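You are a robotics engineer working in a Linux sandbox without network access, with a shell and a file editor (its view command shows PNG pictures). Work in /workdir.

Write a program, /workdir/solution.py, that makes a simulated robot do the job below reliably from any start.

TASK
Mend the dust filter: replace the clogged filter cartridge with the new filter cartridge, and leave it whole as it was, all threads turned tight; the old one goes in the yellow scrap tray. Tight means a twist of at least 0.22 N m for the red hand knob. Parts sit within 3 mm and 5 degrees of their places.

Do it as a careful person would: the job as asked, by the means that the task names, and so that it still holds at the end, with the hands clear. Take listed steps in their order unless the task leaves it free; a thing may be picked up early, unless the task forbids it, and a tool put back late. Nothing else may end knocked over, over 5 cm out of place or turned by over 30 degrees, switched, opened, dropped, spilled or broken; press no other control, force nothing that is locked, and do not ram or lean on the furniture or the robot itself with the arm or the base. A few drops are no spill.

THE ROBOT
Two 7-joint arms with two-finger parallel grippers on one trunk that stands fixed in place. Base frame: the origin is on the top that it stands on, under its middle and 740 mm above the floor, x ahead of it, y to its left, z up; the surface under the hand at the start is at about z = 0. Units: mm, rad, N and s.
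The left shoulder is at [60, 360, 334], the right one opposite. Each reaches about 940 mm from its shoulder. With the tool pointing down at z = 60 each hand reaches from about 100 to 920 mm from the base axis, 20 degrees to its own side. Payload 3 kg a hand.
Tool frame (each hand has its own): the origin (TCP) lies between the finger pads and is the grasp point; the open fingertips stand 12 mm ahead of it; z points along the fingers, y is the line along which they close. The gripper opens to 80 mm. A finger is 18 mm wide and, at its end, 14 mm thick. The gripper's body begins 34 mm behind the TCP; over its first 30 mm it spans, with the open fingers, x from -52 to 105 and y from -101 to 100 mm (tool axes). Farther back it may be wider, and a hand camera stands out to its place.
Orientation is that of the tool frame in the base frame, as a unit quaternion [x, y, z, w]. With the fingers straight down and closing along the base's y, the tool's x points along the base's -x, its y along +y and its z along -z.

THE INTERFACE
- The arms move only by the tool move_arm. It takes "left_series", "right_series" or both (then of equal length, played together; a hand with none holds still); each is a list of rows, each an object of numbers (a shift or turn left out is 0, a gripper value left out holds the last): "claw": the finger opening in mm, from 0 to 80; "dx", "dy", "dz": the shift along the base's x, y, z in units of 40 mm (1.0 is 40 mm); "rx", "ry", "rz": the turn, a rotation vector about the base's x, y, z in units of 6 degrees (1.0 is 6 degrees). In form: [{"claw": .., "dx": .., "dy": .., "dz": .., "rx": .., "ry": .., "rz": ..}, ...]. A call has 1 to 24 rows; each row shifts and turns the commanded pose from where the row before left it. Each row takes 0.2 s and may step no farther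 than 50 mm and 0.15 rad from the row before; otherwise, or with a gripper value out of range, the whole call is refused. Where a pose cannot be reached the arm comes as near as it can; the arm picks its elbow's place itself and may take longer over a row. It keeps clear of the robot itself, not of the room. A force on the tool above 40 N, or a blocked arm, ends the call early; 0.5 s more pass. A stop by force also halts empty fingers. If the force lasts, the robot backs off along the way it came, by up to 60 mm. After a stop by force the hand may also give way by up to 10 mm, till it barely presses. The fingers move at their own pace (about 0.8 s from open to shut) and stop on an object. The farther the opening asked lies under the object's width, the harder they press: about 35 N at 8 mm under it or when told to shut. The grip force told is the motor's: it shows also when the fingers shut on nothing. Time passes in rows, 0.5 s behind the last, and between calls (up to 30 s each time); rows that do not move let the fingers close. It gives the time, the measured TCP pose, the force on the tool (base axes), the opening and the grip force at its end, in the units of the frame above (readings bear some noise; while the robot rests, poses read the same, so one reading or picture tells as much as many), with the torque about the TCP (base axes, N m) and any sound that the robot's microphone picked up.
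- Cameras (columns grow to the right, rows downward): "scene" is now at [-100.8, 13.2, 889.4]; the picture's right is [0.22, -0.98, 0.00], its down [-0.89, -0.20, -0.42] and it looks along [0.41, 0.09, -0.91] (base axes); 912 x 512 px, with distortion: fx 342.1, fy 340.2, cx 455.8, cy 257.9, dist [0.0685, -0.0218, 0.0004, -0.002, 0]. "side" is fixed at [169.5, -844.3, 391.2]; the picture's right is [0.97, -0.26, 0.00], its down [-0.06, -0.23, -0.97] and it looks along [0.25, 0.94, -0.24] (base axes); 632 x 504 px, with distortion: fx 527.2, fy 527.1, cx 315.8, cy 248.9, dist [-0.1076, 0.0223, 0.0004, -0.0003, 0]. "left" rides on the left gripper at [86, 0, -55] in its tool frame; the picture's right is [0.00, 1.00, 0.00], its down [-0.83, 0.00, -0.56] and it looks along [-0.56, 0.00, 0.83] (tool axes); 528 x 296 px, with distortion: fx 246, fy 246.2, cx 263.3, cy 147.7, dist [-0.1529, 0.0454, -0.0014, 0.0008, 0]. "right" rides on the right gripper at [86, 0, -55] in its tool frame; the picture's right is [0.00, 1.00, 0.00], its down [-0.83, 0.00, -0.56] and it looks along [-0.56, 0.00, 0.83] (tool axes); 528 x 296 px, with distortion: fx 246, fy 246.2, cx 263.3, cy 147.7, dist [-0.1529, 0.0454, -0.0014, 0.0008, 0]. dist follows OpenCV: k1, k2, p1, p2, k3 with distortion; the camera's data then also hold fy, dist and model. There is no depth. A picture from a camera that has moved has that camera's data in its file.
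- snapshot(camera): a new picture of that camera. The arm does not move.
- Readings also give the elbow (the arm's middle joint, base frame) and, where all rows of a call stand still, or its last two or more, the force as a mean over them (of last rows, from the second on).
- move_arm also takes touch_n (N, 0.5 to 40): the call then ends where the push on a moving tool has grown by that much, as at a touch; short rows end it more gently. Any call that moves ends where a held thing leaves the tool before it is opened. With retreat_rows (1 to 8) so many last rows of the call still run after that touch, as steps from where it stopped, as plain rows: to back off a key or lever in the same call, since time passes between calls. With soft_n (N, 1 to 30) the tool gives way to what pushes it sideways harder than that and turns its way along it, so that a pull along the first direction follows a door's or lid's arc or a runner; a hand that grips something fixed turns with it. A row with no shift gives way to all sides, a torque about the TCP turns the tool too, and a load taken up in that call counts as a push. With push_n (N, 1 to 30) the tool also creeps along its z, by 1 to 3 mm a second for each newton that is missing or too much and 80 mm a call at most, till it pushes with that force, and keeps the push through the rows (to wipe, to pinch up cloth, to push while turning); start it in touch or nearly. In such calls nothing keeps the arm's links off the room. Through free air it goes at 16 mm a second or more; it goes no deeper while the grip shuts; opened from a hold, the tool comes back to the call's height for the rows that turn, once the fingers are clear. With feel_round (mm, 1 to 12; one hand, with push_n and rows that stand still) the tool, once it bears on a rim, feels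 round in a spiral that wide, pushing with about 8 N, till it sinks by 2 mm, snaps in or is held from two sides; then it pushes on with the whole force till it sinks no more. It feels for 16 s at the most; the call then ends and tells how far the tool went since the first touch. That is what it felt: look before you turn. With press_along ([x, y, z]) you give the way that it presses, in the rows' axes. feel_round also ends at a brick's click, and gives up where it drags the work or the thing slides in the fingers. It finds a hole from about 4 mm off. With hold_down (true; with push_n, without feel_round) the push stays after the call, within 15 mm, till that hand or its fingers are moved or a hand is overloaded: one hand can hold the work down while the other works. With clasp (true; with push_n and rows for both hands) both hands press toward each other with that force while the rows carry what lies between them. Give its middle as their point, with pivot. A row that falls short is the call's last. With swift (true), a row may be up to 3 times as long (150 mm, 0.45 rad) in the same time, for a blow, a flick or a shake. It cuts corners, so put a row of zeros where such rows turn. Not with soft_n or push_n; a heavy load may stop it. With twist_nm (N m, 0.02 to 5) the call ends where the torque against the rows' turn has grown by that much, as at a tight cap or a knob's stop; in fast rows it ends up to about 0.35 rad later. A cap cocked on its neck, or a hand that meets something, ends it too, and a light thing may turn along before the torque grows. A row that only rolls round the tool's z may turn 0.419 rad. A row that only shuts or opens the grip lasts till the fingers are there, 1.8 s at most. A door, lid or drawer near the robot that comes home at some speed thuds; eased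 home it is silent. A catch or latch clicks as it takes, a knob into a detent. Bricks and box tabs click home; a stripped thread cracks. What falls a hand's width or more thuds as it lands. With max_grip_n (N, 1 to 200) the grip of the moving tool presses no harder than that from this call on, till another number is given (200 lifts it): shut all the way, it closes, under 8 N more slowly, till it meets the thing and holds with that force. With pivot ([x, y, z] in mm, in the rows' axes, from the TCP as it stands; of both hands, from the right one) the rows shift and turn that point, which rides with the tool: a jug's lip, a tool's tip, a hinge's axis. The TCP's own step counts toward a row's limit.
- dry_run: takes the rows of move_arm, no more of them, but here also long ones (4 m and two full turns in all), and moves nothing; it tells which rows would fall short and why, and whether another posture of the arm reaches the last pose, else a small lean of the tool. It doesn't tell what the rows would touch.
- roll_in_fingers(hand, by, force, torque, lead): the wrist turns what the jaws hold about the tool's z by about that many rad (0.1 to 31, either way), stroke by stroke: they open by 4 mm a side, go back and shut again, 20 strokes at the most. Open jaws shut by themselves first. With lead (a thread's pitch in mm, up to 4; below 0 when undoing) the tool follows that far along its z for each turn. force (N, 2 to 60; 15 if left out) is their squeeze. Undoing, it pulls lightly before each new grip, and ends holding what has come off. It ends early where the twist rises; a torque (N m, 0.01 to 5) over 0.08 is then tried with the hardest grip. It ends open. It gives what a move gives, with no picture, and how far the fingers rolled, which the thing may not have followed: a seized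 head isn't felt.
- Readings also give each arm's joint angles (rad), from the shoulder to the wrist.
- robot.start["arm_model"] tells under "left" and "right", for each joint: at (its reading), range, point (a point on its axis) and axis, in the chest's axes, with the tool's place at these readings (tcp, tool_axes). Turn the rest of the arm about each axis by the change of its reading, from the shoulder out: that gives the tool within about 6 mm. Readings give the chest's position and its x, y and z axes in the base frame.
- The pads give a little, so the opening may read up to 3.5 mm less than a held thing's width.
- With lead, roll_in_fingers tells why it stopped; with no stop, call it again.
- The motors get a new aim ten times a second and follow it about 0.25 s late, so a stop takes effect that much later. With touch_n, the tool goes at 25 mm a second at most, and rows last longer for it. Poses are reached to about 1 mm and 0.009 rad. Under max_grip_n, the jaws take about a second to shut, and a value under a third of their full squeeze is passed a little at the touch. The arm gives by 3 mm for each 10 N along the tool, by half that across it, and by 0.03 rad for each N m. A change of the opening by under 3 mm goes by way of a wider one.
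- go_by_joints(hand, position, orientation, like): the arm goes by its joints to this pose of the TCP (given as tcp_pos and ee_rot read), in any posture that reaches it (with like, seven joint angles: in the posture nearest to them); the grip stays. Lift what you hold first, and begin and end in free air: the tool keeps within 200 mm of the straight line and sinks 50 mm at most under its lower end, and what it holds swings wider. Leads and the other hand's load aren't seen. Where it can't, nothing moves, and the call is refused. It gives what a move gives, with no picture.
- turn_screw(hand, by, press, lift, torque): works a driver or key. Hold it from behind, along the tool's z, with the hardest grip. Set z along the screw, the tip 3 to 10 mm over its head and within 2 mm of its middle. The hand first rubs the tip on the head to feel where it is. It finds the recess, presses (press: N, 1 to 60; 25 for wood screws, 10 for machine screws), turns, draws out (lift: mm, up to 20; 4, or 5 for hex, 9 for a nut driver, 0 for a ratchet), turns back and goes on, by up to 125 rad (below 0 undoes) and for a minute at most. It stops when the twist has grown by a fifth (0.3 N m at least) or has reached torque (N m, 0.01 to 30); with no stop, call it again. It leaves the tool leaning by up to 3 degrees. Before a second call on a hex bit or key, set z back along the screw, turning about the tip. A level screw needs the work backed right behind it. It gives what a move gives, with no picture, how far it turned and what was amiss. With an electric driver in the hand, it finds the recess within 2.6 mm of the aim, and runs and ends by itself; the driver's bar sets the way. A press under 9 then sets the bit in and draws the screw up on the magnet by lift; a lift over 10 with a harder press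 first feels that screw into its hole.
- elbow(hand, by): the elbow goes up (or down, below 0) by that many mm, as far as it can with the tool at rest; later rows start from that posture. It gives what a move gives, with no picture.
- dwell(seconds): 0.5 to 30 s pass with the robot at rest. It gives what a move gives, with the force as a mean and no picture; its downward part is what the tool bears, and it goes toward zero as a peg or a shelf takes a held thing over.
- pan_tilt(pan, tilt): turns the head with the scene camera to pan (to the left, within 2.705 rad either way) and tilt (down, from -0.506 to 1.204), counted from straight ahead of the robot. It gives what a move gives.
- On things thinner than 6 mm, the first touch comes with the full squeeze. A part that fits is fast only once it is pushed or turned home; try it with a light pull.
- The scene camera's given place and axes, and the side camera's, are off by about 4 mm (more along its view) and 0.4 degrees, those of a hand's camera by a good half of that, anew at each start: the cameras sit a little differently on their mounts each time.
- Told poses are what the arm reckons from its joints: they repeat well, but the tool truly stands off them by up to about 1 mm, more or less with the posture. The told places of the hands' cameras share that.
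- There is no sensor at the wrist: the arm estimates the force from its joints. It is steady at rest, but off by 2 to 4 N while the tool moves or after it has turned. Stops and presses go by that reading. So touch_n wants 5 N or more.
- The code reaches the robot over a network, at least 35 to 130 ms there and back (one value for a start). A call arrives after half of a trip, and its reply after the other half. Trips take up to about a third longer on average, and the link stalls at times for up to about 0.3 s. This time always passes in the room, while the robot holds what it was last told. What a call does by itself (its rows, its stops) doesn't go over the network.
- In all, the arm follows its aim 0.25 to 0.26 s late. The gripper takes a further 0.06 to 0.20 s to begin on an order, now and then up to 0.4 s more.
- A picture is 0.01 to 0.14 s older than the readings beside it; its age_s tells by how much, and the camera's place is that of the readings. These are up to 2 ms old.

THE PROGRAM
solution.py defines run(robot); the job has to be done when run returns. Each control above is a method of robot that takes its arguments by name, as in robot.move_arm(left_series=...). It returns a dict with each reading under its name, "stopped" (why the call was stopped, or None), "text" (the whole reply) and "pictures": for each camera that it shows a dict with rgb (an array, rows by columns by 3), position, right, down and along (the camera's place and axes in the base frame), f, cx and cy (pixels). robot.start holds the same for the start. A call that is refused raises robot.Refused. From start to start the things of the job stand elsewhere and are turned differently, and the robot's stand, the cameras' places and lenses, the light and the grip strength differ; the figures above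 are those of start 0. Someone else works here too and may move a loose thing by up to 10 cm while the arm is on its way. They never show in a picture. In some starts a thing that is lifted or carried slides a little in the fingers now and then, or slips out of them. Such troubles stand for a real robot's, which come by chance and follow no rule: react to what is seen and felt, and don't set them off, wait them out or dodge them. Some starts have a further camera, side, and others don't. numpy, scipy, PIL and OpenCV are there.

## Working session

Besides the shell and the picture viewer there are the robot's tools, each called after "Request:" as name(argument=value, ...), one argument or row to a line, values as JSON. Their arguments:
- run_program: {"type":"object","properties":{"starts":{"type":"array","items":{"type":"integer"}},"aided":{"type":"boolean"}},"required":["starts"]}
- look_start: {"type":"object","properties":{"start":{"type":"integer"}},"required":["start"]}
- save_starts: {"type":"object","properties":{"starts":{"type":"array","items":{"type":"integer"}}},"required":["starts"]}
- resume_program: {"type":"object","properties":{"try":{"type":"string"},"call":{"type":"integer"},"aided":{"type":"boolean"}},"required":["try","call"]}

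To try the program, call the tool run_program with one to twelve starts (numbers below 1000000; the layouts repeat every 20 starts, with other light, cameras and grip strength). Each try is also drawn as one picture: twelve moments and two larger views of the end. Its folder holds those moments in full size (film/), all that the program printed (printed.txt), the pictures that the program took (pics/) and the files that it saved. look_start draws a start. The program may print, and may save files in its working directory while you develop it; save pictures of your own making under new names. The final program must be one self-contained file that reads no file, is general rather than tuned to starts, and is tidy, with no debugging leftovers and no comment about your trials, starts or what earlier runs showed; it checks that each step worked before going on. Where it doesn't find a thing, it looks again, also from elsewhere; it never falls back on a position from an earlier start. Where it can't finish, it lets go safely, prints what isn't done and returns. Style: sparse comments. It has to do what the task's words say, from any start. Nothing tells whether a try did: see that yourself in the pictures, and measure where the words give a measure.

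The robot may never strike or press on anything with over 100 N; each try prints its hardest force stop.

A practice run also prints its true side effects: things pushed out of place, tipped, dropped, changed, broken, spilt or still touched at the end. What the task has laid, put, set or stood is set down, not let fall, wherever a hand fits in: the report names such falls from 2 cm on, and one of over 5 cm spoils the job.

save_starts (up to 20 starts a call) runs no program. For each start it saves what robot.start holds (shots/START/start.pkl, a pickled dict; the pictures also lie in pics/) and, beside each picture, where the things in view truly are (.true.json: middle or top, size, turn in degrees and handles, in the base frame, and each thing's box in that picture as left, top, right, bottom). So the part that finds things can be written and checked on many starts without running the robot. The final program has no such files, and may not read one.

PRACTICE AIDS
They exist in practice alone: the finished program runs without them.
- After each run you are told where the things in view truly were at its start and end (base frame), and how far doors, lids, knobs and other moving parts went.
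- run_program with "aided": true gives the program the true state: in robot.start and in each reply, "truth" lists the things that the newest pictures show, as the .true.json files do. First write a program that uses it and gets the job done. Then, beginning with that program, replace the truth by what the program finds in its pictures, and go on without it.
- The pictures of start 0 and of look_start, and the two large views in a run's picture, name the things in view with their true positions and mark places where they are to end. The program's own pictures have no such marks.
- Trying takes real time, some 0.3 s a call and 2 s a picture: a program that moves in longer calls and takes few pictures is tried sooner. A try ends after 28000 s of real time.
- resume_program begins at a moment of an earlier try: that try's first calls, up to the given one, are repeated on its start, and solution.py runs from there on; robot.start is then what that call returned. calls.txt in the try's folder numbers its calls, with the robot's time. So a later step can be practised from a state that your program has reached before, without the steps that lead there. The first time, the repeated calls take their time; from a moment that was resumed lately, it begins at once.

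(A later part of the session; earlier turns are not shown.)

```bash
cd /workdir && cat src/a_base.py src/a_things.py src/b_arm.py src/c_cam.py
```

```text
"""Change the cartridge of the dust filter.

Lengths are in mm and angles in degrees. A tool pose is (x, y, z, yaw, lean): the fingers close
along a level line, and the hand leans from upright toward the bearing yaw, camera uppermost.
"""
import math
import pickle, traceback  # DBG
from collections import namedtuple
from itertools import islice, product

import cv2
import numpy as np
from scipy.ndimage import maximum_filter1d
from scipy.optimize import least_squares, minimize
from scipy.spatial.transform import Rotation

UP = np.array([0.0, 0.0, 1.0])
SQUARE = np.array([(1, 1), (-1, 1), (-1, -1), (1, -1)])
TRAVEL_HEIGHT, RUN_IN, DRAG = 300.0, 45.0, 45.0
BACK_WALL, LEFT_WALL, FRONT_EDGE = 413.0, 612.0, -420.0  # from the filter
LEANS, DRAG_LEANS = (-35, -16, 0, 16, 30, 46, 55, 62), (-35, -16, 0, 20, 40, 62, 70)
ROD_TOP, THREAD_TOP, PITCH, SEATED = 165.0, 156.0, 1.25, 2.5
TRAY_SIZE, TRAY_FLOOR, TRAY_RIM = np.array([150.0, 140.0]), 4.0, 35.0
LEAFLET_WIDTH, LEAFLET_HEIGHT, LEAFLET_SLOPE = 420.0, 265.0, 0.577
TIGHT = 0.22  # N m

Place = namedtuple('Place', 'centre axes')
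# Where the fingers can take a part: `level` along and `side` beside its axis, from the end `way`
# and within `widest` of it. The hand sets it down with that end `rest` from upright, within `leans`.
Hold = namedtuple('Hold', 'level way widest leans side rest', defaults=(0, 0))
Grasp = namedtuple('Grasp', 'hand pose hold end_lean worth')


class Failure(Exception):
    """The job can't go on."""


class Retry(Exception):
    """A step went wrong in a way that a fresh look may mend."""


def unit_vector(v):
    v = np.asarray(v, float)
    return v / np.linalg.norm(v, axis=-1, keepdims=True)


def heading(angle):
    a = np.radians(angle)
    return np.stack([np.cos(a), np.sin(a), np.zeros_like(a)], -1)


def bearing(v):
    return np.degrees(np.arctan2(v[..., 1], v[..., 0]))


def slant_of(axis):
    return math.degrees(math.acos(np.clip(axis[2], -1, 1)))


def wrap(angle, period=360.0):
    return (angle + period / 2) % period - period / 2


def ramp(value, zero, one):
    return np.clip((value - zero) / (one - zero), 0, 1)


def apart(a, b):
    """The distance between points as seen from above."""
    return np.linalg.norm(np.asarray(a)[..., :2] - np.asarray(b)[..., :2], axis=-1)


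def turned(spin, slant=0.0, roll=0.0):
    """The axes of a body that is rolled about its own axis and slants toward the bearing spin."""
    return Rotation.from_euler('ZYZ', [spin, slant, roll], degrees=True).as_matrix()


def tool_axes(pose):
    pose = np.asarray(pose, float)
    out, lean = heading(pose[..., 3]), np.radians(pose[..., 4:5])
    return np.stack([np.sin(lean) * UP - np.cos(lean) * out, heading(pose[..., 3] + 90),
                     -np.sin(lean) * out - np.cos(lean) * UP], -1)


def raised(pose, by):
    return np.asarray(pose, float) + [0, 0, by, 0, 0]


def at_height(pose, z):
    return raised(pose, z - pose[2])


def drawn_back(pose, by):
    return pose - by * tool_axes(pose)[..., 2] @ np.eye(3, 5)


def standing_off(pose):
    return drawn_back(raised(pose, 50), 35)


def carried(place, pose):
    """Where a place given in the tool's axes lies with the tool at that pose."""
    axes = tool_axes(pose)
    return Place(pose[:3] + axes @ place.centre, axes @ place.axes)


def chain(a, b, radius):
    count = max(2, math.ceil(np.linalg.norm(np.subtract(a, b)) / radius) + 1)
    return np.c_[np.linspace(a, b, count), np.full(count, float(radius))]


def lathe(*rings, centre=0):
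    """Points round a convex body, from its (radius, height) rings."""
    return np.vstack([centre + r * heading(np.arange(0, 360, 12 if r > 12 else 30)) + z * UP for r, z in rings])


class Thing:
    """Something to be found in pictures, drawn as a stack of convex bodies (colour, points).

    A stance is a (height of the centre, slant, roll) in which it can rest on the table.
    """

    def __init__(self, name, height, bodies, fallen=(), period=0):
        self.name, self.height = name, height
        self.stances = [(height / 2, 0, 0), *fallen]
        self.spins = np.arange(0, period or 1, 15)
        self.colours, solids = zip(*bodies)
        self.points = np.vstack(solids) - height / 2 * UP
        self.radius = self.points[:, 0].max()
        self.cuts = np.cumsum([0] + [len(solid) for solid in solids])
        self.levels = np.array([solid[:, 2].mean() - height / 2 for solid in solids])
        self.place = None

    def outline(self, place):
        return place.centre + self.points @ place.axes.T

    def upright(self, foot, spin=0.0):
        return Place(foot + self.height / 2 * UP, turned(spin))

    def along(self, distance):
        """The point on its axis at that distance from its foot."""
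        return self.place.centre + np.multiply.outer(distance - self.height / 2, self.place.axes[:, 2])

    @property
    def spin(self):
        return bearing(self.place.axes[:, 0])

    @property
    def fallen(self):
        return slant_of(self.place.axes[:, 2]) > 9


class Part(Thing):
    """A part of the filter, whose foot belongs `seat` above the table; it is fitted at the lean `lean`."""

    def __init__(self, *looks, holds, width, seat, lean, balls, mark=None):
        super().__init__(*looks)
        self.holds, self.grip, self.width, self.seat, self.lean = holds, holds[0].level, width, seat, lean
        self.opening = min(80, width + 22)
        self.balls, self.mark = np.array(balls, float), mark
        self.mounted = self.fitted = False

    def spheres(self, foot=None):
        levels, radii = self.balls.T
        return np.c_[self.along(levels) if foot is None else foot + np.outer(levels, UP), radii]


def make_things():
    lobes = [('red', lathe((7.5, 10.5), (7.5, 23.5), centre=14.3 * heading(a))) for a in range(0, 360, 72)]
    knob = Part('knob', 24,
                [('red', lathe((17.3, 10), (17.3, 24))), ('red', lathe((10.5, 0), (10.5, 10))), *lobes,
                 (None, lathe((4.5, 0))), (None, lathe((6.2, 24)))],
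                [(16, 44, 36), (19, 90, 36), (12, 180, 0)], 72,
                holds=[Hold(16, 1, 245, (-22, 45))], width=41, seat=148, lean=0, balls=[(14, 23)],
                mark=Thing('brass ring', 24, [('not red', lathe((6.2, 24)))]))
    collar = ('dark', lathe((19.2, 92), (19.2, 108)))
    bowl = Part('bowl', 108, [('cream', lathe((39, 0), (39, 85), (28, 92))), collar],
                [(40, 90, 0), (53, 139, 0), (54, 180, 0)],
                holds=[Hold(108, 1, 75, (-75, 75)), *(Hold(7, -1, 45, (-35, 60), side, 90) for side in (-38, 38))],
                width=39.6, seat=40, lean=30, balls=[(22, 44), (62, 45), (96, 23)],
                mark=Thing('collar', 108, [collar]))
    old, new = (Part(name, 75,
                     [(caps, lathe((28, 67), (28, 75))), (caps, lathe((28, 0), (28, 8))),
                      (None, lathe((26, 8), (26, 67))), (None, lathe((14, 0))), (None, lathe((14, 75)))],
                     [(28, 90, 0)], holds=[Hold(64, 1, 95, (-45, 75)), Hold(11, -1, 95, (-45, 75))],
                     width=55, seat=40, lean=55, balls=[(18, 32), (38, 30), (57, 32)])
                for name, caps in (('clogged cartridge', 'brown'), ('new cartridge', 'orange')))
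    box = np.array([(*corner, z) for corner in SQUARE * TRAY_SIZE / 2 for z in (0, TRAY_RIM)])
    strip = np.array([(LEAFLET_SLOPE * z + 4, s * LEAFLET_WIDTH / 2, z) for s in (-1, 1) for z in (0, 120)])
    return (knob, bowl, old, new, Thing('tray', TRAY_RIM, [('yellow', box)], period=180),
            Thing('leaflet', 120, [('cream', strip)]))


class Arm:
    """Kinematics of one arm, for many poses at once."""

    WRIST = 230
    # Spheres round the right hand and its camera, in tool axes; the left hand is its mirror image.
    BODY = np.array([(0, y, -62, 32) for y in (-72, -36, 0, 36, 72)]
                    + [(0, -68, -88, 30), (0, 68, -88, 30), (0, 82, -108, 18), (-18, -60, -128, 28), (18, -60, -128, 28),
                       (-37, 0, -51, 22), (-37, 0, -68, 22), (86, 0, -58, 25), (98, 0, -41, 7), (50, 0, -85, 20),
                       (0, 0, -120, 48), (0, 0, -170, 52), (0, 0, -WRIST, 58)], float)

    def __init__(self, name, start):
        model = start['arm_model'][name]
        chest, frame = np.array(start['chest position']), np.array(start['chest axes'])
        self.name = name
        self.home = np.array(model['at'])
        self.low, self.high = np.array(model['range']).T
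        self.low[5] = -0.3  # short of the wrist's flip
        self.points = np.array(model['point']) @ frame + chest
        self.axes = unit_vector(np.array(model['axis']) @ frame)
        self.tcp = np.array(model['tcp']) @ frame + chest
        self.tool = (np.array(model['tool_axes']) @ frame).T
        self.shoulder = self.points[1]
        self.side = np.sign(self.shoulder[1])

    def forward(self, q):
        turn, shift = np.tile(np.eye(3), (len(q), 1, 1)), np.zeros((len(q), 3))
        points, axes = [], []
        for i, (point, axis) in enumerate(zip(self.points, self.axes)):
            points.append(turn @ point + shift)
            axes.append(turn @ axis)
            turn = turn @ Rotation.from_rotvec(np.outer(q[:, i] - self.home[i], axis)).as_matrix()
            shift = points[-1] - turn @ point
        return turn @ self.tcp + shift, turn @ self.tool, np.stack(points, 1), np.stack(axes, 1)

    def solve(self, poses):
        """Elbow-up joint angles for the poses, and how far (rad) each stays inside the limits."""
        poses = np.atleast_2d(poses)
        goal = tool_axes(poses)
        wrist = poses[:, :3] - self.WRIST * goal[:, :, 2]
        swing = bearing(wrist - self.shoulder) - bearing(self.tcp - self.shoulder)
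        roll = poses[:, 3] - (bearing(self.tool[:, 1]) - 90) - swing
        q = np.tile(self.home, (len(poses), 1))
        q[:, 0] += np.radians(swing) * self.axes[0, 2]
        q[:, 6] += np.radians(roll) * self.axes[6, 2]
        for _ in range(30):
            q = np.clip(q, self.low, self.high)
            tcp, axes, points, joints = self.forward(q)
            twist = Rotation.from_matrix(goal @ axes.transpose(0, 2, 1)).as_rotvec()
            error = np.c_[(poses[:, :3] - tcp) / 300, twist]
            jac_t = np.concatenate([np.cross(joints, tcp[:, None] - points) / 300, joints], 2)
            jac = jac_t.transpose(0, 2, 1)
            inverse = jac_t @ np.linalg.inv(jac @ jac_t + 1e-3 * np.eye(6))
            wish = np.zeros_like(q)
            wish[:, 2] = -0.3 * q[:, 2]
            step = wish + (inverse @ (error[..., None] - jac @ wish[..., None]))[..., 0]
            q = q + step * np.minimum(1, 0.35 / (np.abs(step).max(1, keepdims=True) + 1e-9))
        margin = np.minimum(q - self.low, self.high - q).min(1)
        return q, np.where(np.linalg.norm(error, axis=1) < 0.01, margin, -1.0)

    def poses_round(self, point, leans, yaw=None, step=10):
        """Poses at the point for each lean, all round in whole steps from that yaw."""
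        radial = bearing(point - self.shoulder)
        middle, count = radial if yaw is None else radial + wrap(yaw - radial, step), 216 // step
        return np.array([(*point, middle + i * step, lean) for lean in leans for i in range(-count, count + 1)], float)

    def hand_spheres(self, tcp, axes, gap):
        fingers = [(0, s * (gap / 2 + 7 + wide), z, 9 + wide)
                   for s in (-1, 1) for z, wide in ((3, 0), (-10, 2), (-24, 4))]
        local = np.vstack([self.BODY * (1, -self.side, 1, 1), fingers])
        centres = tcp[:, None] + local[:, :3] @ axes.transpose(0, 2, 1)
        return np.dstack([centres, np.broadcast_to(local[:, 3], centres.shape[:2])])

    def spheres(self, q, gap):
        """Spheres that cover the arm from above the elbow on."""
        tcp, axes, points, joints = self.forward(np.atleast_2d(q))
        share = np.linspace(0, 1, 6)[:, None]
        forearm = points[:, 3:4] * (1 - share) + points[:, 4:5] * share
        bulge = forearm[:, -2:] - self.side * 66 * joints[:, 5:6]
        centres = np.concatenate([points[:, 2:3], forearm, bulge], 1)
        links = np.dstack([centres, np.full(centres.shape[:2], 66.0)])
        return np.concatenate([self.hand_spheres(tcp, axes, gap), links], 1)


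class Hand:
    """Moves one arm and keeps its readings, and the part that it carries."""

    CAMERA = np.array([86, 0, -55])

    def __init__(self, robot, name):
        self.robot, self.name = robot, name
        self.arm = Arm(name, robot.start)
        self.camera_error = np.zeros(6)
        self.aim = np.zeros(5)
        self.note(robot.start)
        self.aim_here()
        self.rest = np.array([330, 380 * self.arm.side, 400, 0, 34])
        self.rest_spheres = self.arm.spheres(self.arm.solve(self.rest)[0], 80)[0]
        self.load = self.held_at = self.held_gap = None
        self.barred = []

    def note(self, reply):
        def read(key):
            return np.array(reply[f'{self.name}_{key}'], float)
        self.axes = Rotation.from_quat(read('ee_rot')).as_matrix()
        yaw = self.aim[3] + wrap(bearing(self.axes[:, 1]) - 90 - self.aim[3])
        lean = math.degrees(math.atan2(-self.axes[:, 2] @ heading(yaw), -self.axes[2, 2]))
        self.pose = np.r_[read('tcp_pos'), yaw, lean]
        self.joints, self.force = read('joint angles'), read('wrist_force')
        self.gap, self.twist = float(read('finger_gap')), read('ft_torque')[2]
        self.time = reply['time']  # DBG

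    def aim_here(self):
        self.aim, self.aim_axes = self.pose.copy(), self.axes

    def rows(self, goal, step=45):
        """Rows along the straight way from the last aim to the goal."""
        change = goal - self.aim
        pure_roll = (np.allclose(self.aim_axes[:, 2], -UP, atol=1e-3)
                     and np.allclose(change[[0, 1, 4]], 0) and abs(change[2]) < 1.5)
        askew = Rotation.from_matrix(self.aim_axes @ tool_axes(self.aim).T).as_rotvec(degrees=True)
        turn = (math.hypot(change[3], change[4]) + np.linalg.norm(askew)) / (23 if pure_roll else 7.5)
        count = max(1, math.ceil(np.linalg.norm(change[:3]) / step), math.ceil(turn))
        axes = (Rotation.from_rotvec(np.linspace(askew, 0, count + 1), degrees=True).as_matrix()
                @ tool_axes(np.linspace(self.aim, goal, count + 1)))
        turns = Rotation.from_matrix(axes[1:] @ axes[:-1].transpose(0, 2, 1)).as_rotvec(degrees=True)
        self.aim, self.aim_axes = goal, axes[-1]
        return [dict(zip(('dx', 'dy', 'dz', 'rx', 'ry', 'rz'), map(float, np.r_[change[:3] / count / 40, w / 6])))
                for w in turns]

    def play(self, rows, **options):
        """Run rows. False if they were stopped or the load was lost."""
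        for i in range(0, len(rows), 24):
            reply = self.robot.move_arm(**{f'{self.name}_series': rows[i:i + 24]}, **options)
            self.note(reply)
            log(self, reply, options)  # DBG
            if reply['stopped'] or self.lost_load():
                self.aim_here()
                return False
        return True

    def lost_load(self):
        return self.load is not None and self.gap < min(10, self.held_gap - 5)

    def move(self, *goals, step=45, claw=None, still=0, **options):
        rows = [row for goal in goals for row in self.rows(np.array(goal, float), step)]
        if claw is not None:
            rows[0]['claw'] = float(claw)
        return self.play(rows + [{}] * still, **options)

    def go(self, *goals, **options):
        """Move through free air, and insist on getting there."""
        done = self.move(*goals, **options)
        if self.lost_load():
            raise Retry(f'the {self.load.name} slipped out of the fingers')
        miss = np.abs(self.pose - goals[-1])
        if not done or miss[:3].max() > 6 or miss[3:].max() > 4:
            self.aim_here()
            if done:
                self.barred.append(goals[-1])
            raise Retry(f'the {self.name} hand did not get through')
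        miss = self.pose[:3] - self.aim[:3]
        self.aim = self.aim + np.r_[miss - np.clip(miss, -1, 1), 0, 0]

    def feel(self, goal, force, expected=0.0):
        """Creep down toward the goal till something pushes back. True if nothing did.

        A touch that comes more than `expected` above the goal counts only if it comes twice.
        """
        for _ in range(4):
            before = self.pose
            done = self.move(goal, step=20, touch_n=force)
            if self.lost_load():
                raise Retry(f'the {self.load.name} slipped out of the fingers')
            if done or self.pose[2] < goal[2] + expected or before[2] - self.pose[2] < 3:
                break
        return done

    def settle(self, goal):
        """Take out the arm's small standing error at the goal."""
        for _ in range(4):
            miss = goal[:3] - self.pose[:3]
            if np.linalg.norm(miss[:2]) < 0.5 and abs(miss[2]) < 1.2:
                break
            self.go(self.aim + np.r_[miss / 2, 0, 0])

    def grip(self, opening, **options):
        self.load = None
        self.play([{'claw': float(opening)}], **options)

    def take(self, part):
        self.load, self.held_at, self.held_gap = part, self.to_tool(part.place), self.gap

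    def load_spheres(self, poses):
        levels, radii = self.load.balls.T
        held = self.held_at.centre + np.outer(levels - self.load.height / 2, self.held_at.axes[:, 2])
        centres = poses[:, None, :3] + held @ tool_axes(poses).transpose(0, 2, 1)
        return np.dstack([centres, np.broadcast_to(radii, centres.shape[:2])])

    @staticmethod
    def lowest(lean):
        """The least height of the TCP at which the hand clears the table."""
        across, along = math.sin(math.radians(lean)), math.cos(math.radians(lean))
        return 2 + max(9 * abs(across) + 12 * along, 52 * across - 34 * along, -105 * across - 34 * along)

    def swing(self, goal, joints, may_return=True):
        """Go to the goal joint by joint, into the given posture. False if that is refused or stopped."""
        before = self.pose, self.joints
        try:
            reply = self.robot.go_by_joints(
                hand=self.name, position=goal[:3].tolist(), like=joints.tolist(),
                orientation=Rotation.from_matrix(tool_axes(goal)).as_quat().tolist())
        except self.robot.Refused as why:  # DBGAS
            note('   refused', why)  # DBG
            return False
        self.aim = goal.copy()
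        self.note(reply)
        self.aim_here()
        log(self, reply, {'swing': np.round(self.joints - joints, 1).tolist()})  # DBG
        if reply['stopped'] and may_return:
            self.swing(*before, may_return=False)
        return not reply['stopped']

    def look(self):
        picture = snapshot(self.robot, self.name, self)  # DBG
        return View(picture, self)  # DBG
        return View(self.robot.snapshot(camera=self.name)['pictures'][self.name], self)  # FINAL

    def to_tool(self, place):
        return Place((place.centre - self.pose[:3]) @ self.axes, self.axes.T @ place.axes)

    def from_tool(self, place):
        return Place(self.pose[:3] + self.axes @ place.centre, self.axes @ place.axes)


class View:
    """A picture with its lens and pose, and how much each pixel has of each colour."""

    FINGER = [(x, y, z) for x in (-11, 11) for y, z in ((0, 13), (16, 13), (0, -14), (6, -40), (42, -40))]

    def __init__(self, picture, hand=None):
        self.told = (np.array(picture['position'], float),
                     np.array([picture['right'], picture['down'], picture['along']], float))
        self.focal = np.array([picture['f'], picture.get('fy', picture['f'])], float)
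        self.centre = np.array([picture['cx'], picture['cy']], float)
        self.dist = np.array(picture.get('dist', [0] * 5), float)
        self.correct(hand.camera_error if hand else np.zeros(6))
        self.shades = self.split_colours(np.asarray(picture['rgb'], np.float32))
        self.open = np.ones(self.shades['red'].shape, np.float32)
        for side in (-1, 1) if hand else ():
            finger = (self.FINGER + np.array([0, hand.gap / 2, 0])) * (1, side, 1)
            self.hide(hand.pose[:3] + finger @ hand.axes.T)

    def hide(self, points):
        """Leave the convex body with these points out of account."""
        fill(self.open, self.pixels(points), 0)

    @staticmethod
    def split_colours(rgb):
        bright = rgb.max(2)
        grey = (np.ptp(rgb, axis=2) < 0.25 * bright) & (bright >= np.median(bright))
        white = np.float32(rgb[grey].mean(0) if grey.any() else bright.mean())
        hue, saturation, value = cv2.split(cv2.cvtColor(rgb / white, cv2.COLOR_RGB2HSV))

        def near(wanted, width):
            return ramp(np.abs(wrap(hue - wanted)), width + 4, width - 4)
        caps = near(22, 11) * ramp(value, 0.12, 0.25)
        soft = cv2.GaussianBlur(rgb / white, None, 1.0) + 0.01
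        tint = 1 - 2 * soft[..., 2] / (soft[..., 0] + soft[..., 1])
        cream = ramp(tint, 0.01, 0.06) * ramp(cv2.dilate(tint, np.ones((5, 5))), 0.35, 0.2)
        red = near(-4, 16) * ramp(saturation, 0.15, 0.4)
        return {'red': red, 'not red': 1 - red, 'cream': cream,
                'orange': caps * ramp(saturation, 0.3, 0.65),
                'brown': caps * ramp(saturation, 0.15, 0.4),
                'yellow': near(46, 12) * ramp(saturation, 0.3, 0.6),
                'dark': ramp(np.log(value + 0.01), -0.2, -1.6) * ramp(saturation, 0.5, 0.25)}

    def correct(self, error):
        """Take the camera to sit shifted (mm) and turned (degrees) in its own axes."""
        origin, frame = self.told
        self.origin = origin + error[:3] @ frame
        self.frame = Rotation.from_rotvec(error[3:], degrees=True).as_matrix() @ frame

    def pixels(self, points):
        q = (points - self.origin) @ self.frame.T
        depth = np.maximum(q[..., 2], 1.0)
        x, y = np.clip(q[..., 0] / depth, -2, 2), np.clip(q[..., 1] / depth, -2, 2)
        k1, k2, p1, p2, k3 = self.dist
        r = np.minimum(x * x + y * y, 3.0)
        gain = 1 + r * (k1 + r * (k2 + r * k3))
        bent = [x * gain + 2 * p1 * x * y + p2 * (r + 2 * x * x), y * gain + p1 * (r + 2 * y * y) + 2 * p2 * x * y]
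        return np.stack(bent, -1) * self.focal + self.centre

    def sample(self, image, points):
        """The image's values at a grid of points."""
        return cv2.remap(image, self.pixels(points).astype(np.float32), None, cv2.INTER_LINEAR)

    def match(self, thing, place):
        """How well the thing's colours fill their outlines and end there, and how much of that is in view."""
        centre, axes = place
        pixels = self.pixels(thing.outline(place))
        blur = int(np.clip(14 * self.focal[0] / np.linalg.norm(centre - self.origin), 7, 21)) | 1
        low, high = np.int32(pixels.min(0)) - blur, np.int32(pixels.max(0)) + blur
        start, end = np.maximum(low, 0), np.minimum(high, self.open.shape[::-1])
        if (end <= start).any() or (high - low).max() > 450:
            return 0.0, 0.0
        window, patch = (np.s_[a[1]:b[1], a[0]:b[0]] for a, b in ((start, end), (start - low, end - low)))
        depths = np.abs(thing.levels - (self.origin - centre) @ axes[:, 2])
        order = np.lexsort([-depths, [colour != 'cream' for colour in thing.colours]])  # the bowl is clear
        results = []
        for colour in filter(None, dict.fromkeys(thing.colours)):
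            drawn = np.zeros(3 * (high - low)[::-1], np.float32)
            for i in order:
                fill(drawn, 3 * (pixels[thing.cuts[i]:thing.cuts[i + 1]] - low) + 1, thing.colours[i] == colour)
            drawn = cv2.resize(drawn, tuple(high - low), interpolation=cv2.INTER_AREA)
            edge = drawn - cv2.blur(drawn, (blur, blur))
            inner, outer = (np.maximum(sign * edge[patch], 0) * self.open[window] for sign in (1, -1))
            inside, around = ((band * self.shades[colour][window]).sum() / (band.sum() + 1) for band in (inner, outer))
            results.append((inside - around, 2 * min(inner.sum(), outer.sum()) / (np.abs(edge).sum() + 1)))
        return np.average(results, 0, [2, 1][:len(results)])


def fill(image, pixels, value):
    cv2.fillConvexPoly(image, cv2.convexHull(np.int32(np.round(pixels * 16))), float(value), cv2.LINE_8, 4)
```

```bash
cd /workdir && cat src/d_vision.py src/e_plan.py
```

```text
SHIFT, SPIN, HEIGHT, TILT = (0, 1), (5,), (2,), (3, 4)


def likeness(thing, place, views):
    """How well the views, by how much they show of it, bear out the thing at this place (0 to 1)."""
    contrast, share = np.array([view.match(thing, place) for view in views]).T
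    return contrast @ share / max(share.sum(), 0.5)


def refine(thing, place, views, free, reach=5.0):
    """The place nearby that fits best, moving only in the `free` ways, and its likeness."""
    steps = np.eye(6)[list(free)] * reach * (1, 1, 1, 3, 3, 3)

    def moved(x):
        change = x @ steps
        return Place(place.centre + change[:3], Rotation.from_rotvec(change[3:], degrees=True).as_matrix() @ place.axes)

    x = np.zeros(len(free))
    for size in (1.0, 0.25):
        simplex = x + size * np.vstack([np.zeros(len(x)), np.eye(len(x))])
        best = minimize(lambda x: -likeness(thing, moved(x), views), x, method='Nelder-Mead',
                        options=dict(initial_simplex=simplex, xatol=0.02, fatol=1e-3, maxfev=40 * len(x)))
        x = best.x
    return moved(x), -best.fun


def best_of(fits):
    return max(fits, key=lambda fit: fit[1], default=(None, 0.0))


def best_fit(thing, seeds, views, free=SHIFT + SPIN):
    seeds = sorted(seeds, key=lambda place: -likeness(thing, place, views))
    return best_of(refine(thing, seed, views, free) for seed in seeds[:3])


def spread(points, distance):
    around = np.vstack([np.zeros(3), distance * heading(np.arange(0, 360, 60))])
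    return (np.reshape(points, (-1, 1, 3)) + around).reshape(-1, 3)


def seeds_near(thing, place):
    return [Place(centre, turned(spin) @ place.axes) for centre in spread(place.centre, 8) for spin in thing.spins]


def seeds_by_colour(thing, views, stance, allowed):
    """Places in this stance round the allowed spots where the views show most of the thing's colour."""
    (z, slant, roll), lift = stance, thing.levels[0]
    x, y = np.meshgrid(np.arange(-220, 780, 5.0), np.arange(-740, 741, 5.0))
    grid = np.dstack([x, y, np.full_like(x, z + lift * math.cos(math.radians(slant)))])
    colour = sum(view.sample(view.shades[thing.colours[0]] * view.open, grid) for view in views)
    colour /= np.maximum(sum(view.sample(view.open, grid) for view in views), 1)
    fine, coarse = (cv2.GaussianBlur(colour, None, size * thing.radius / 5) for size in (0.6, 1.4))
    blob = fine - coarse
    found = (blob == cv2.dilate(blob, np.ones((7, 7)))) & (blob > 0.02) & allowed(grid)
    spots = spread(grid[found][np.argsort(-blob[found])[:3]], 0.35 * thing.radius)
    turns = [turned(spin, slant, roll) for spin in (range(0, 360, 30) if slant % 180 else thing.spins)]
    return [Place(spot - lift * axes[:, 2], axes) for spot in spots for axes in turns]


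def pinpoint(part, place, view):
    """The place of an upright part, made exact by its sharpest feature."""
    if part.mark is None or slant_of(place.axes[:, 2]) > 9:
        return place
    exact, fit = refine(part.mark, place, [view], SHIFT, 1.0)
    return exact if fit > 0.25 and apart(exact.centre, place.centre) < 4 else place


def calibrate(top, sightings):
    """The knob's top and each hand's camera error, from the pixels where the hands saw that top."""
    def misses(x):
        found = [x[:3] / (10, 10, 0.6)]
        for error, seen in zip(x[3:].reshape(-1, 6), sightings):
            found.append(error / (2, 2, 2, 0.25, 0.25, 0.25))
            for view, pixel in seen:
                view.correct(error)
                found.append((view.pixels(top + x[:3]) - pixel) / 0.5)
        return np.concatenate(found)

    x = least_squares(misses, np.zeros(3 + 6 * len(sightings)), loss='soft_l1', f_scale=3).x
    return top + x[:3], x[3:].reshape(-1, 6)


class Bench:
    """What stands where, and the choice of poses and ways that keep clear of it."""

    def __init__(self, hands):
        self.hands = hands
        *self.parts, self.tray, self.leaflet = make_things()
        self.unit, self.leaflet_width = None, np.inf

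    def in_tray(self, points, margin=0.0):
        centre, axes = self.tray.place
        return np.all(np.abs((points - centre) @ axes)[..., :2] < TRAY_SIZE / 2 + margin, -1)

    def before_leaflet(self, points):
        """How far the points are in front of the leaflet, above it or beside it."""
        x, y, z = np.moveaxis((points - self.leaflet.along(0)) @ self.leaflet.place.axes, -1, 0)
        ahead = (LEAFLET_SLOPE * z - x - 2) / math.hypot(1, LEAFLET_SLOPE)
        return np.maximum.reduce([ahead, z - LEAFLET_HEIGHT, np.abs(y) - self.leaflet_width / 2 - 15])

    def leaflet_edges(self):
        local = [(LEAFLET_SLOPE * z, y * LEAFLET_WIDTH, z)
                 for y in np.linspace(-0.5, 0.5, 7) for z in np.linspace(0, LEAFLET_HEIGHT, 5)]
        return self.leaflet.along(0) + local @ self.leaflet.place.axes.T

    def obstacles(self, hand, skip=None, at_unit=False):
        """Spheres round everything but the hand's own arm, the part `skip` and, if so, the unit's axis."""
        u = self.unit
        found = [[(0, 0, 22, 52), (42, 0, 95, 40)], chain((0, 0, 80), (-105, 0, 880), 32)]
        for s in (-1, 1):
            hose = u + np.array([(0, 0, 22), (0, s * 100, 22), (35, s * 135, 20), (135, s * 135, 12)])
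            found += [chain(a, b, 16) for a, b in zip(hose, hose[1:])]
            found += [chain(u + (s * 42, -55, 0), u + (s * 42, 55, 0), 9),
                      chain(u + (-42, s * 55, 0), u + (42, s * 55, 0), 9)]
        found.append(np.c_[u + 28 * heading(np.arange(0, 360, 30)) + 22 * UP, np.full(12, 22)])
        if self.tray.place is not None:
            centre, axes = self.tray.place
            corners = centre + np.c_[SQUARE * TRAY_SIZE / 2, np.full(4, 6)] @ axes.T
            found += [chain(a, b, 12) for a, b in zip(corners, np.roll(corners, 1, 0))]
        for other in self.hands:
            found.append(chain(other.arm.shoulder * (0.7, 1, 0.1), other.arm.shoulder, 90))
            if other is not hand:
                found += [other.rest_spheres + (0, 0, 0, 20), [(*other.arm.shoulder, 155)]]
        if not at_unit:
            found.append(chain(u + 45 * UP, u + (ROD_TOP - 6) * UP, 8))
        found += [p.spheres() for p in self.parts
                  if p is not skip and p.place is not None and not (at_unit and p.mounted)]
        return np.vstack(found)

    def clearance(self, spheres, obstacles, table=True):
        """Least room (mm) round each set of spheres: to obstacles, leaflet, walls and table."""
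        centres, radii = spheres[..., :3], spheres[..., 3]
        squares = (centres ** 2).sum(-1)[..., None] - 2 * centres @ obstacles[:, :3].T + (obstacles[:, :3] ** 2).sum(1)
        room = (np.sqrt(np.maximum(squares, 0)) - obstacles[:, 3]).min(-1)
        x, y, z = np.moveaxis(centres - self.unit, -1, 0)
        walls = np.minimum(BACK_WALL - x, LEFT_WALL - y) - 0.7 * np.maximum(radii - 25, 0)
        room = np.minimum.reduce([room, self.before_leaflet(centres), walls])
        if table:
            room = np.minimum(room, np.where(z > radii, 3 * (z - radii) + 20 + radii, z))
        return (room - radii).min(-1)

    def rate(self, hand, poses, obstacles, gap=80, least_room=2, wrist_turn=2.0):
        """How good each pose, and the way down to it, is for the hand (below 0: no good)."""
        over = poses.copy()
        over[:, 2] = np.maximum(poses[:, 2], TRAVEL_HEIGHT)
        q, margin = hand.arm.solve(np.vstack([poses, over]))
        room = self.clearance(hand.arm.spheres(q, gap), obstacles).reshape(2, -1).min(0) - least_room
        margin = np.minimum(margin, wrist_turn - np.abs(q[:, 4])).reshape(2, -1).min(0)
        margin[np.ptp(q[:, 4].reshape(2, -1), axis=0) > 1.5] = -1  # the wrist would flip on the way down
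        margin[drawn_back(poses, Arm.WRIST)[:, 0] < -40] = -1  # behind the mast
        for spot in hand.barred:
            margin[(apart(poses, spot) < 50) & (np.abs(poses - spot)[:, 3:].max(1) < 22)] = -1
        ease = np.minimum(np.minimum(room / 45, margin / 0.55), 1)
        stretch = np.maximum(apart(poses, hand.arm.shoulder) - 450, 0)
        score = (ease + 0.002 * np.minimum(room, 80) + 0.1 * margin) / (1 + stretch / 350)
        return np.where((room > 0) & (margin > 0.1), score, -1.0)

    def lookouts(self, hand, point, distance, leans):
        """Three poses that face the point, with the camera in places far apart; and how far apart."""
        poses = hand.arm.poses_round(point, leans, step=18)
        poses = drawn_back(poses, distance)
        poses = poses[self.rate(hand, poses, self.obstacles(hand)) > 0.3]
        if not len(poses):
            return poses, 0.0
        cameras = poses[:, :3] + tool_axes(poses) @ Hand.CAMERA
        gaps = np.minimum(np.linalg.norm(cameras[:, None] - cameras, axis=2), 110)
        gaps -= np.abs(poses[:, None] - poses)[..., 3:] @ (0.01, 0.1)
        least = np.minimum(np.minimum(gaps[:, :, None], gaps[:, None]), gaps)
        poses = poses[list(np.unravel_index(least.argmax(), least.shape))]
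        return poses[np.argsort(-poses[:, 3])], least.max()

    def swings(self, hand, goal):
        """Clear ways for the empty hand to swing to the goal, as lists of (pose, posture); the shortest first."""
        obstacles, end = self.obstacles(hand), hand.arm.solve(goal)[0][0]

        def room(a, b):
            spheres = hand.arm.spheres(np.linspace(a, b, 20).reshape(-1, 7), 80)
            return self.clearance(spheres, obstacles).reshape(20, -1).min(0)

        least = min(12, room(hand.joints, hand.joints)[0] - 6, room(end, end)[0] - 6)
        if room(hand.joints, end)[0] > least:
            yield [(goal, end)]
        random = np.random.default_rng(0)
        middle = np.array([350, 220 * hand.arm.side, 420, 0, 30])
        stops = random.dirichlet((1, 1, 1), 120) @ [hand.pose, goal, middle]
        stops[:, 3:] = random.uniform((min(hand.pose[3], goal[3]) - 30, 0), (max(hand.pose[3], goal[3]) + 30, 55), (120, 2))
        postures, margin = hand.arm.solve(stops)
        for i in np.argsort(np.linalg.norm(postures - (hand.joints + end) / 2, axis=1)):
            if margin[i] > 0.15 and min(room(hand.joints, postures[i]), room(postures[i], end)) > least:
                yield [(stops[i], postures[i]), (goal, end)]

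    def room_for_load(self, hand, poses, obstacles):
        q, margin = hand.arm.solve(poses)
        room = np.minimum(self.clearance(hand.arm.spheres(q, hand.load.width), obstacles),
                          self.clearance(hand.load_spheres(poses), obstacles, table=False))
        return np.where(margin > 0.1, room, np.minimum(room, 0))

    def route(self, hand, start, end):
        """The lowest clear way for the hand's load, as poses from above start to above end; or None."""
        part, shoulder = hand.load, hand.arm.shoulder
        at_unit = part.mounted or min(apart(p, self.unit) for p in (start, end)) < 12
        obstacles = self.obstacles(hand, part, at_unit)
        count = 2 + int(max(apart(start, end) / 28, np.linalg.norm((end - start)[3:]) / 7))
        way = np.linspace(start, end, count)
        reach = np.linspace(apart(start, shoulder), apart(end, shoulder), count)
        swing = np.linspace(*(bearing(p[:3] - shoulder) for p in (start, end)), count)
        way[:, :2] = (shoulder + reach[:, None] * heading(swing))[:, :2]
        lowest = max(start[2] + 15, end[2] + 20, ROD_TOP + 22 + part.grip if at_unit else 0)
        best = (-5, None)
        for height in np.arange(min(lowest, TRAVEL_HEIGHT + 20), TRAVEL_HEIGHT + 40, 15):
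            way[:, 2] = height
            room = self.room_for_load(hand, way, obstacles).min()
            if room > best[0]:
                best = room, way.copy()
            if room > 18:
                break
        if best[1] is None or not at_unit:
            return best[1]
        return self.lowered(hand, best[1], min(start[2], end[2]) + 35)

    def lowered(self, hand, way, floor):
        """The level way, sunk toward that height at its ends wherever there is ample room."""
        levels = np.linspace(way[0, 2], floor, 9)
        poses = np.array([at_height(pose, z) for z in levels[1:] for pose in way])
        clear = self.room_for_load(hand, poses, self.obstacles(hand, hand.load)).reshape(-1, len(way)) > 25
        heights = maximum_filter1d(levels[np.logical_and.accumulate(clear).sum(0)], 3)
        way[:, 2] = np.minimum(np.maximum.accumulate(heights), np.maximum.accumulate(heights[::-1])[::-1])
        return way

    def free_spots(self, part, hand, near, keep_clear=()):
        """Places on the table where the part could stand, the best first."""
        x, y = np.meshgrid(np.arange(-260, 130, 20.0), np.arange(-380, 381, 20.0))
        spots = self.unit + np.c_[x.ravel(), y.ravel(), np.zeros(x.size)]
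        reach = apart(spots, hand.arm.shoulder)
        least = max(340 - 200 * math.sin(math.radians(part.lean)), 210)
        spots = spots[(reach > least) & (reach < 640) & (spots[:, 0] > 40) & ~self.in_tray(spots)]
        obstacles = np.vstack([self.obstacles(hand, part), *keep_clear])
        room = self.clearance(np.array([part.spheres(spot) for spot in spots]), obstacles, table=False)
        cost = apart(spots, near) - 5 * np.minimum(room, 60)
        return [spots[i] for i in np.argsort(cost) if room[i] > 10]
```

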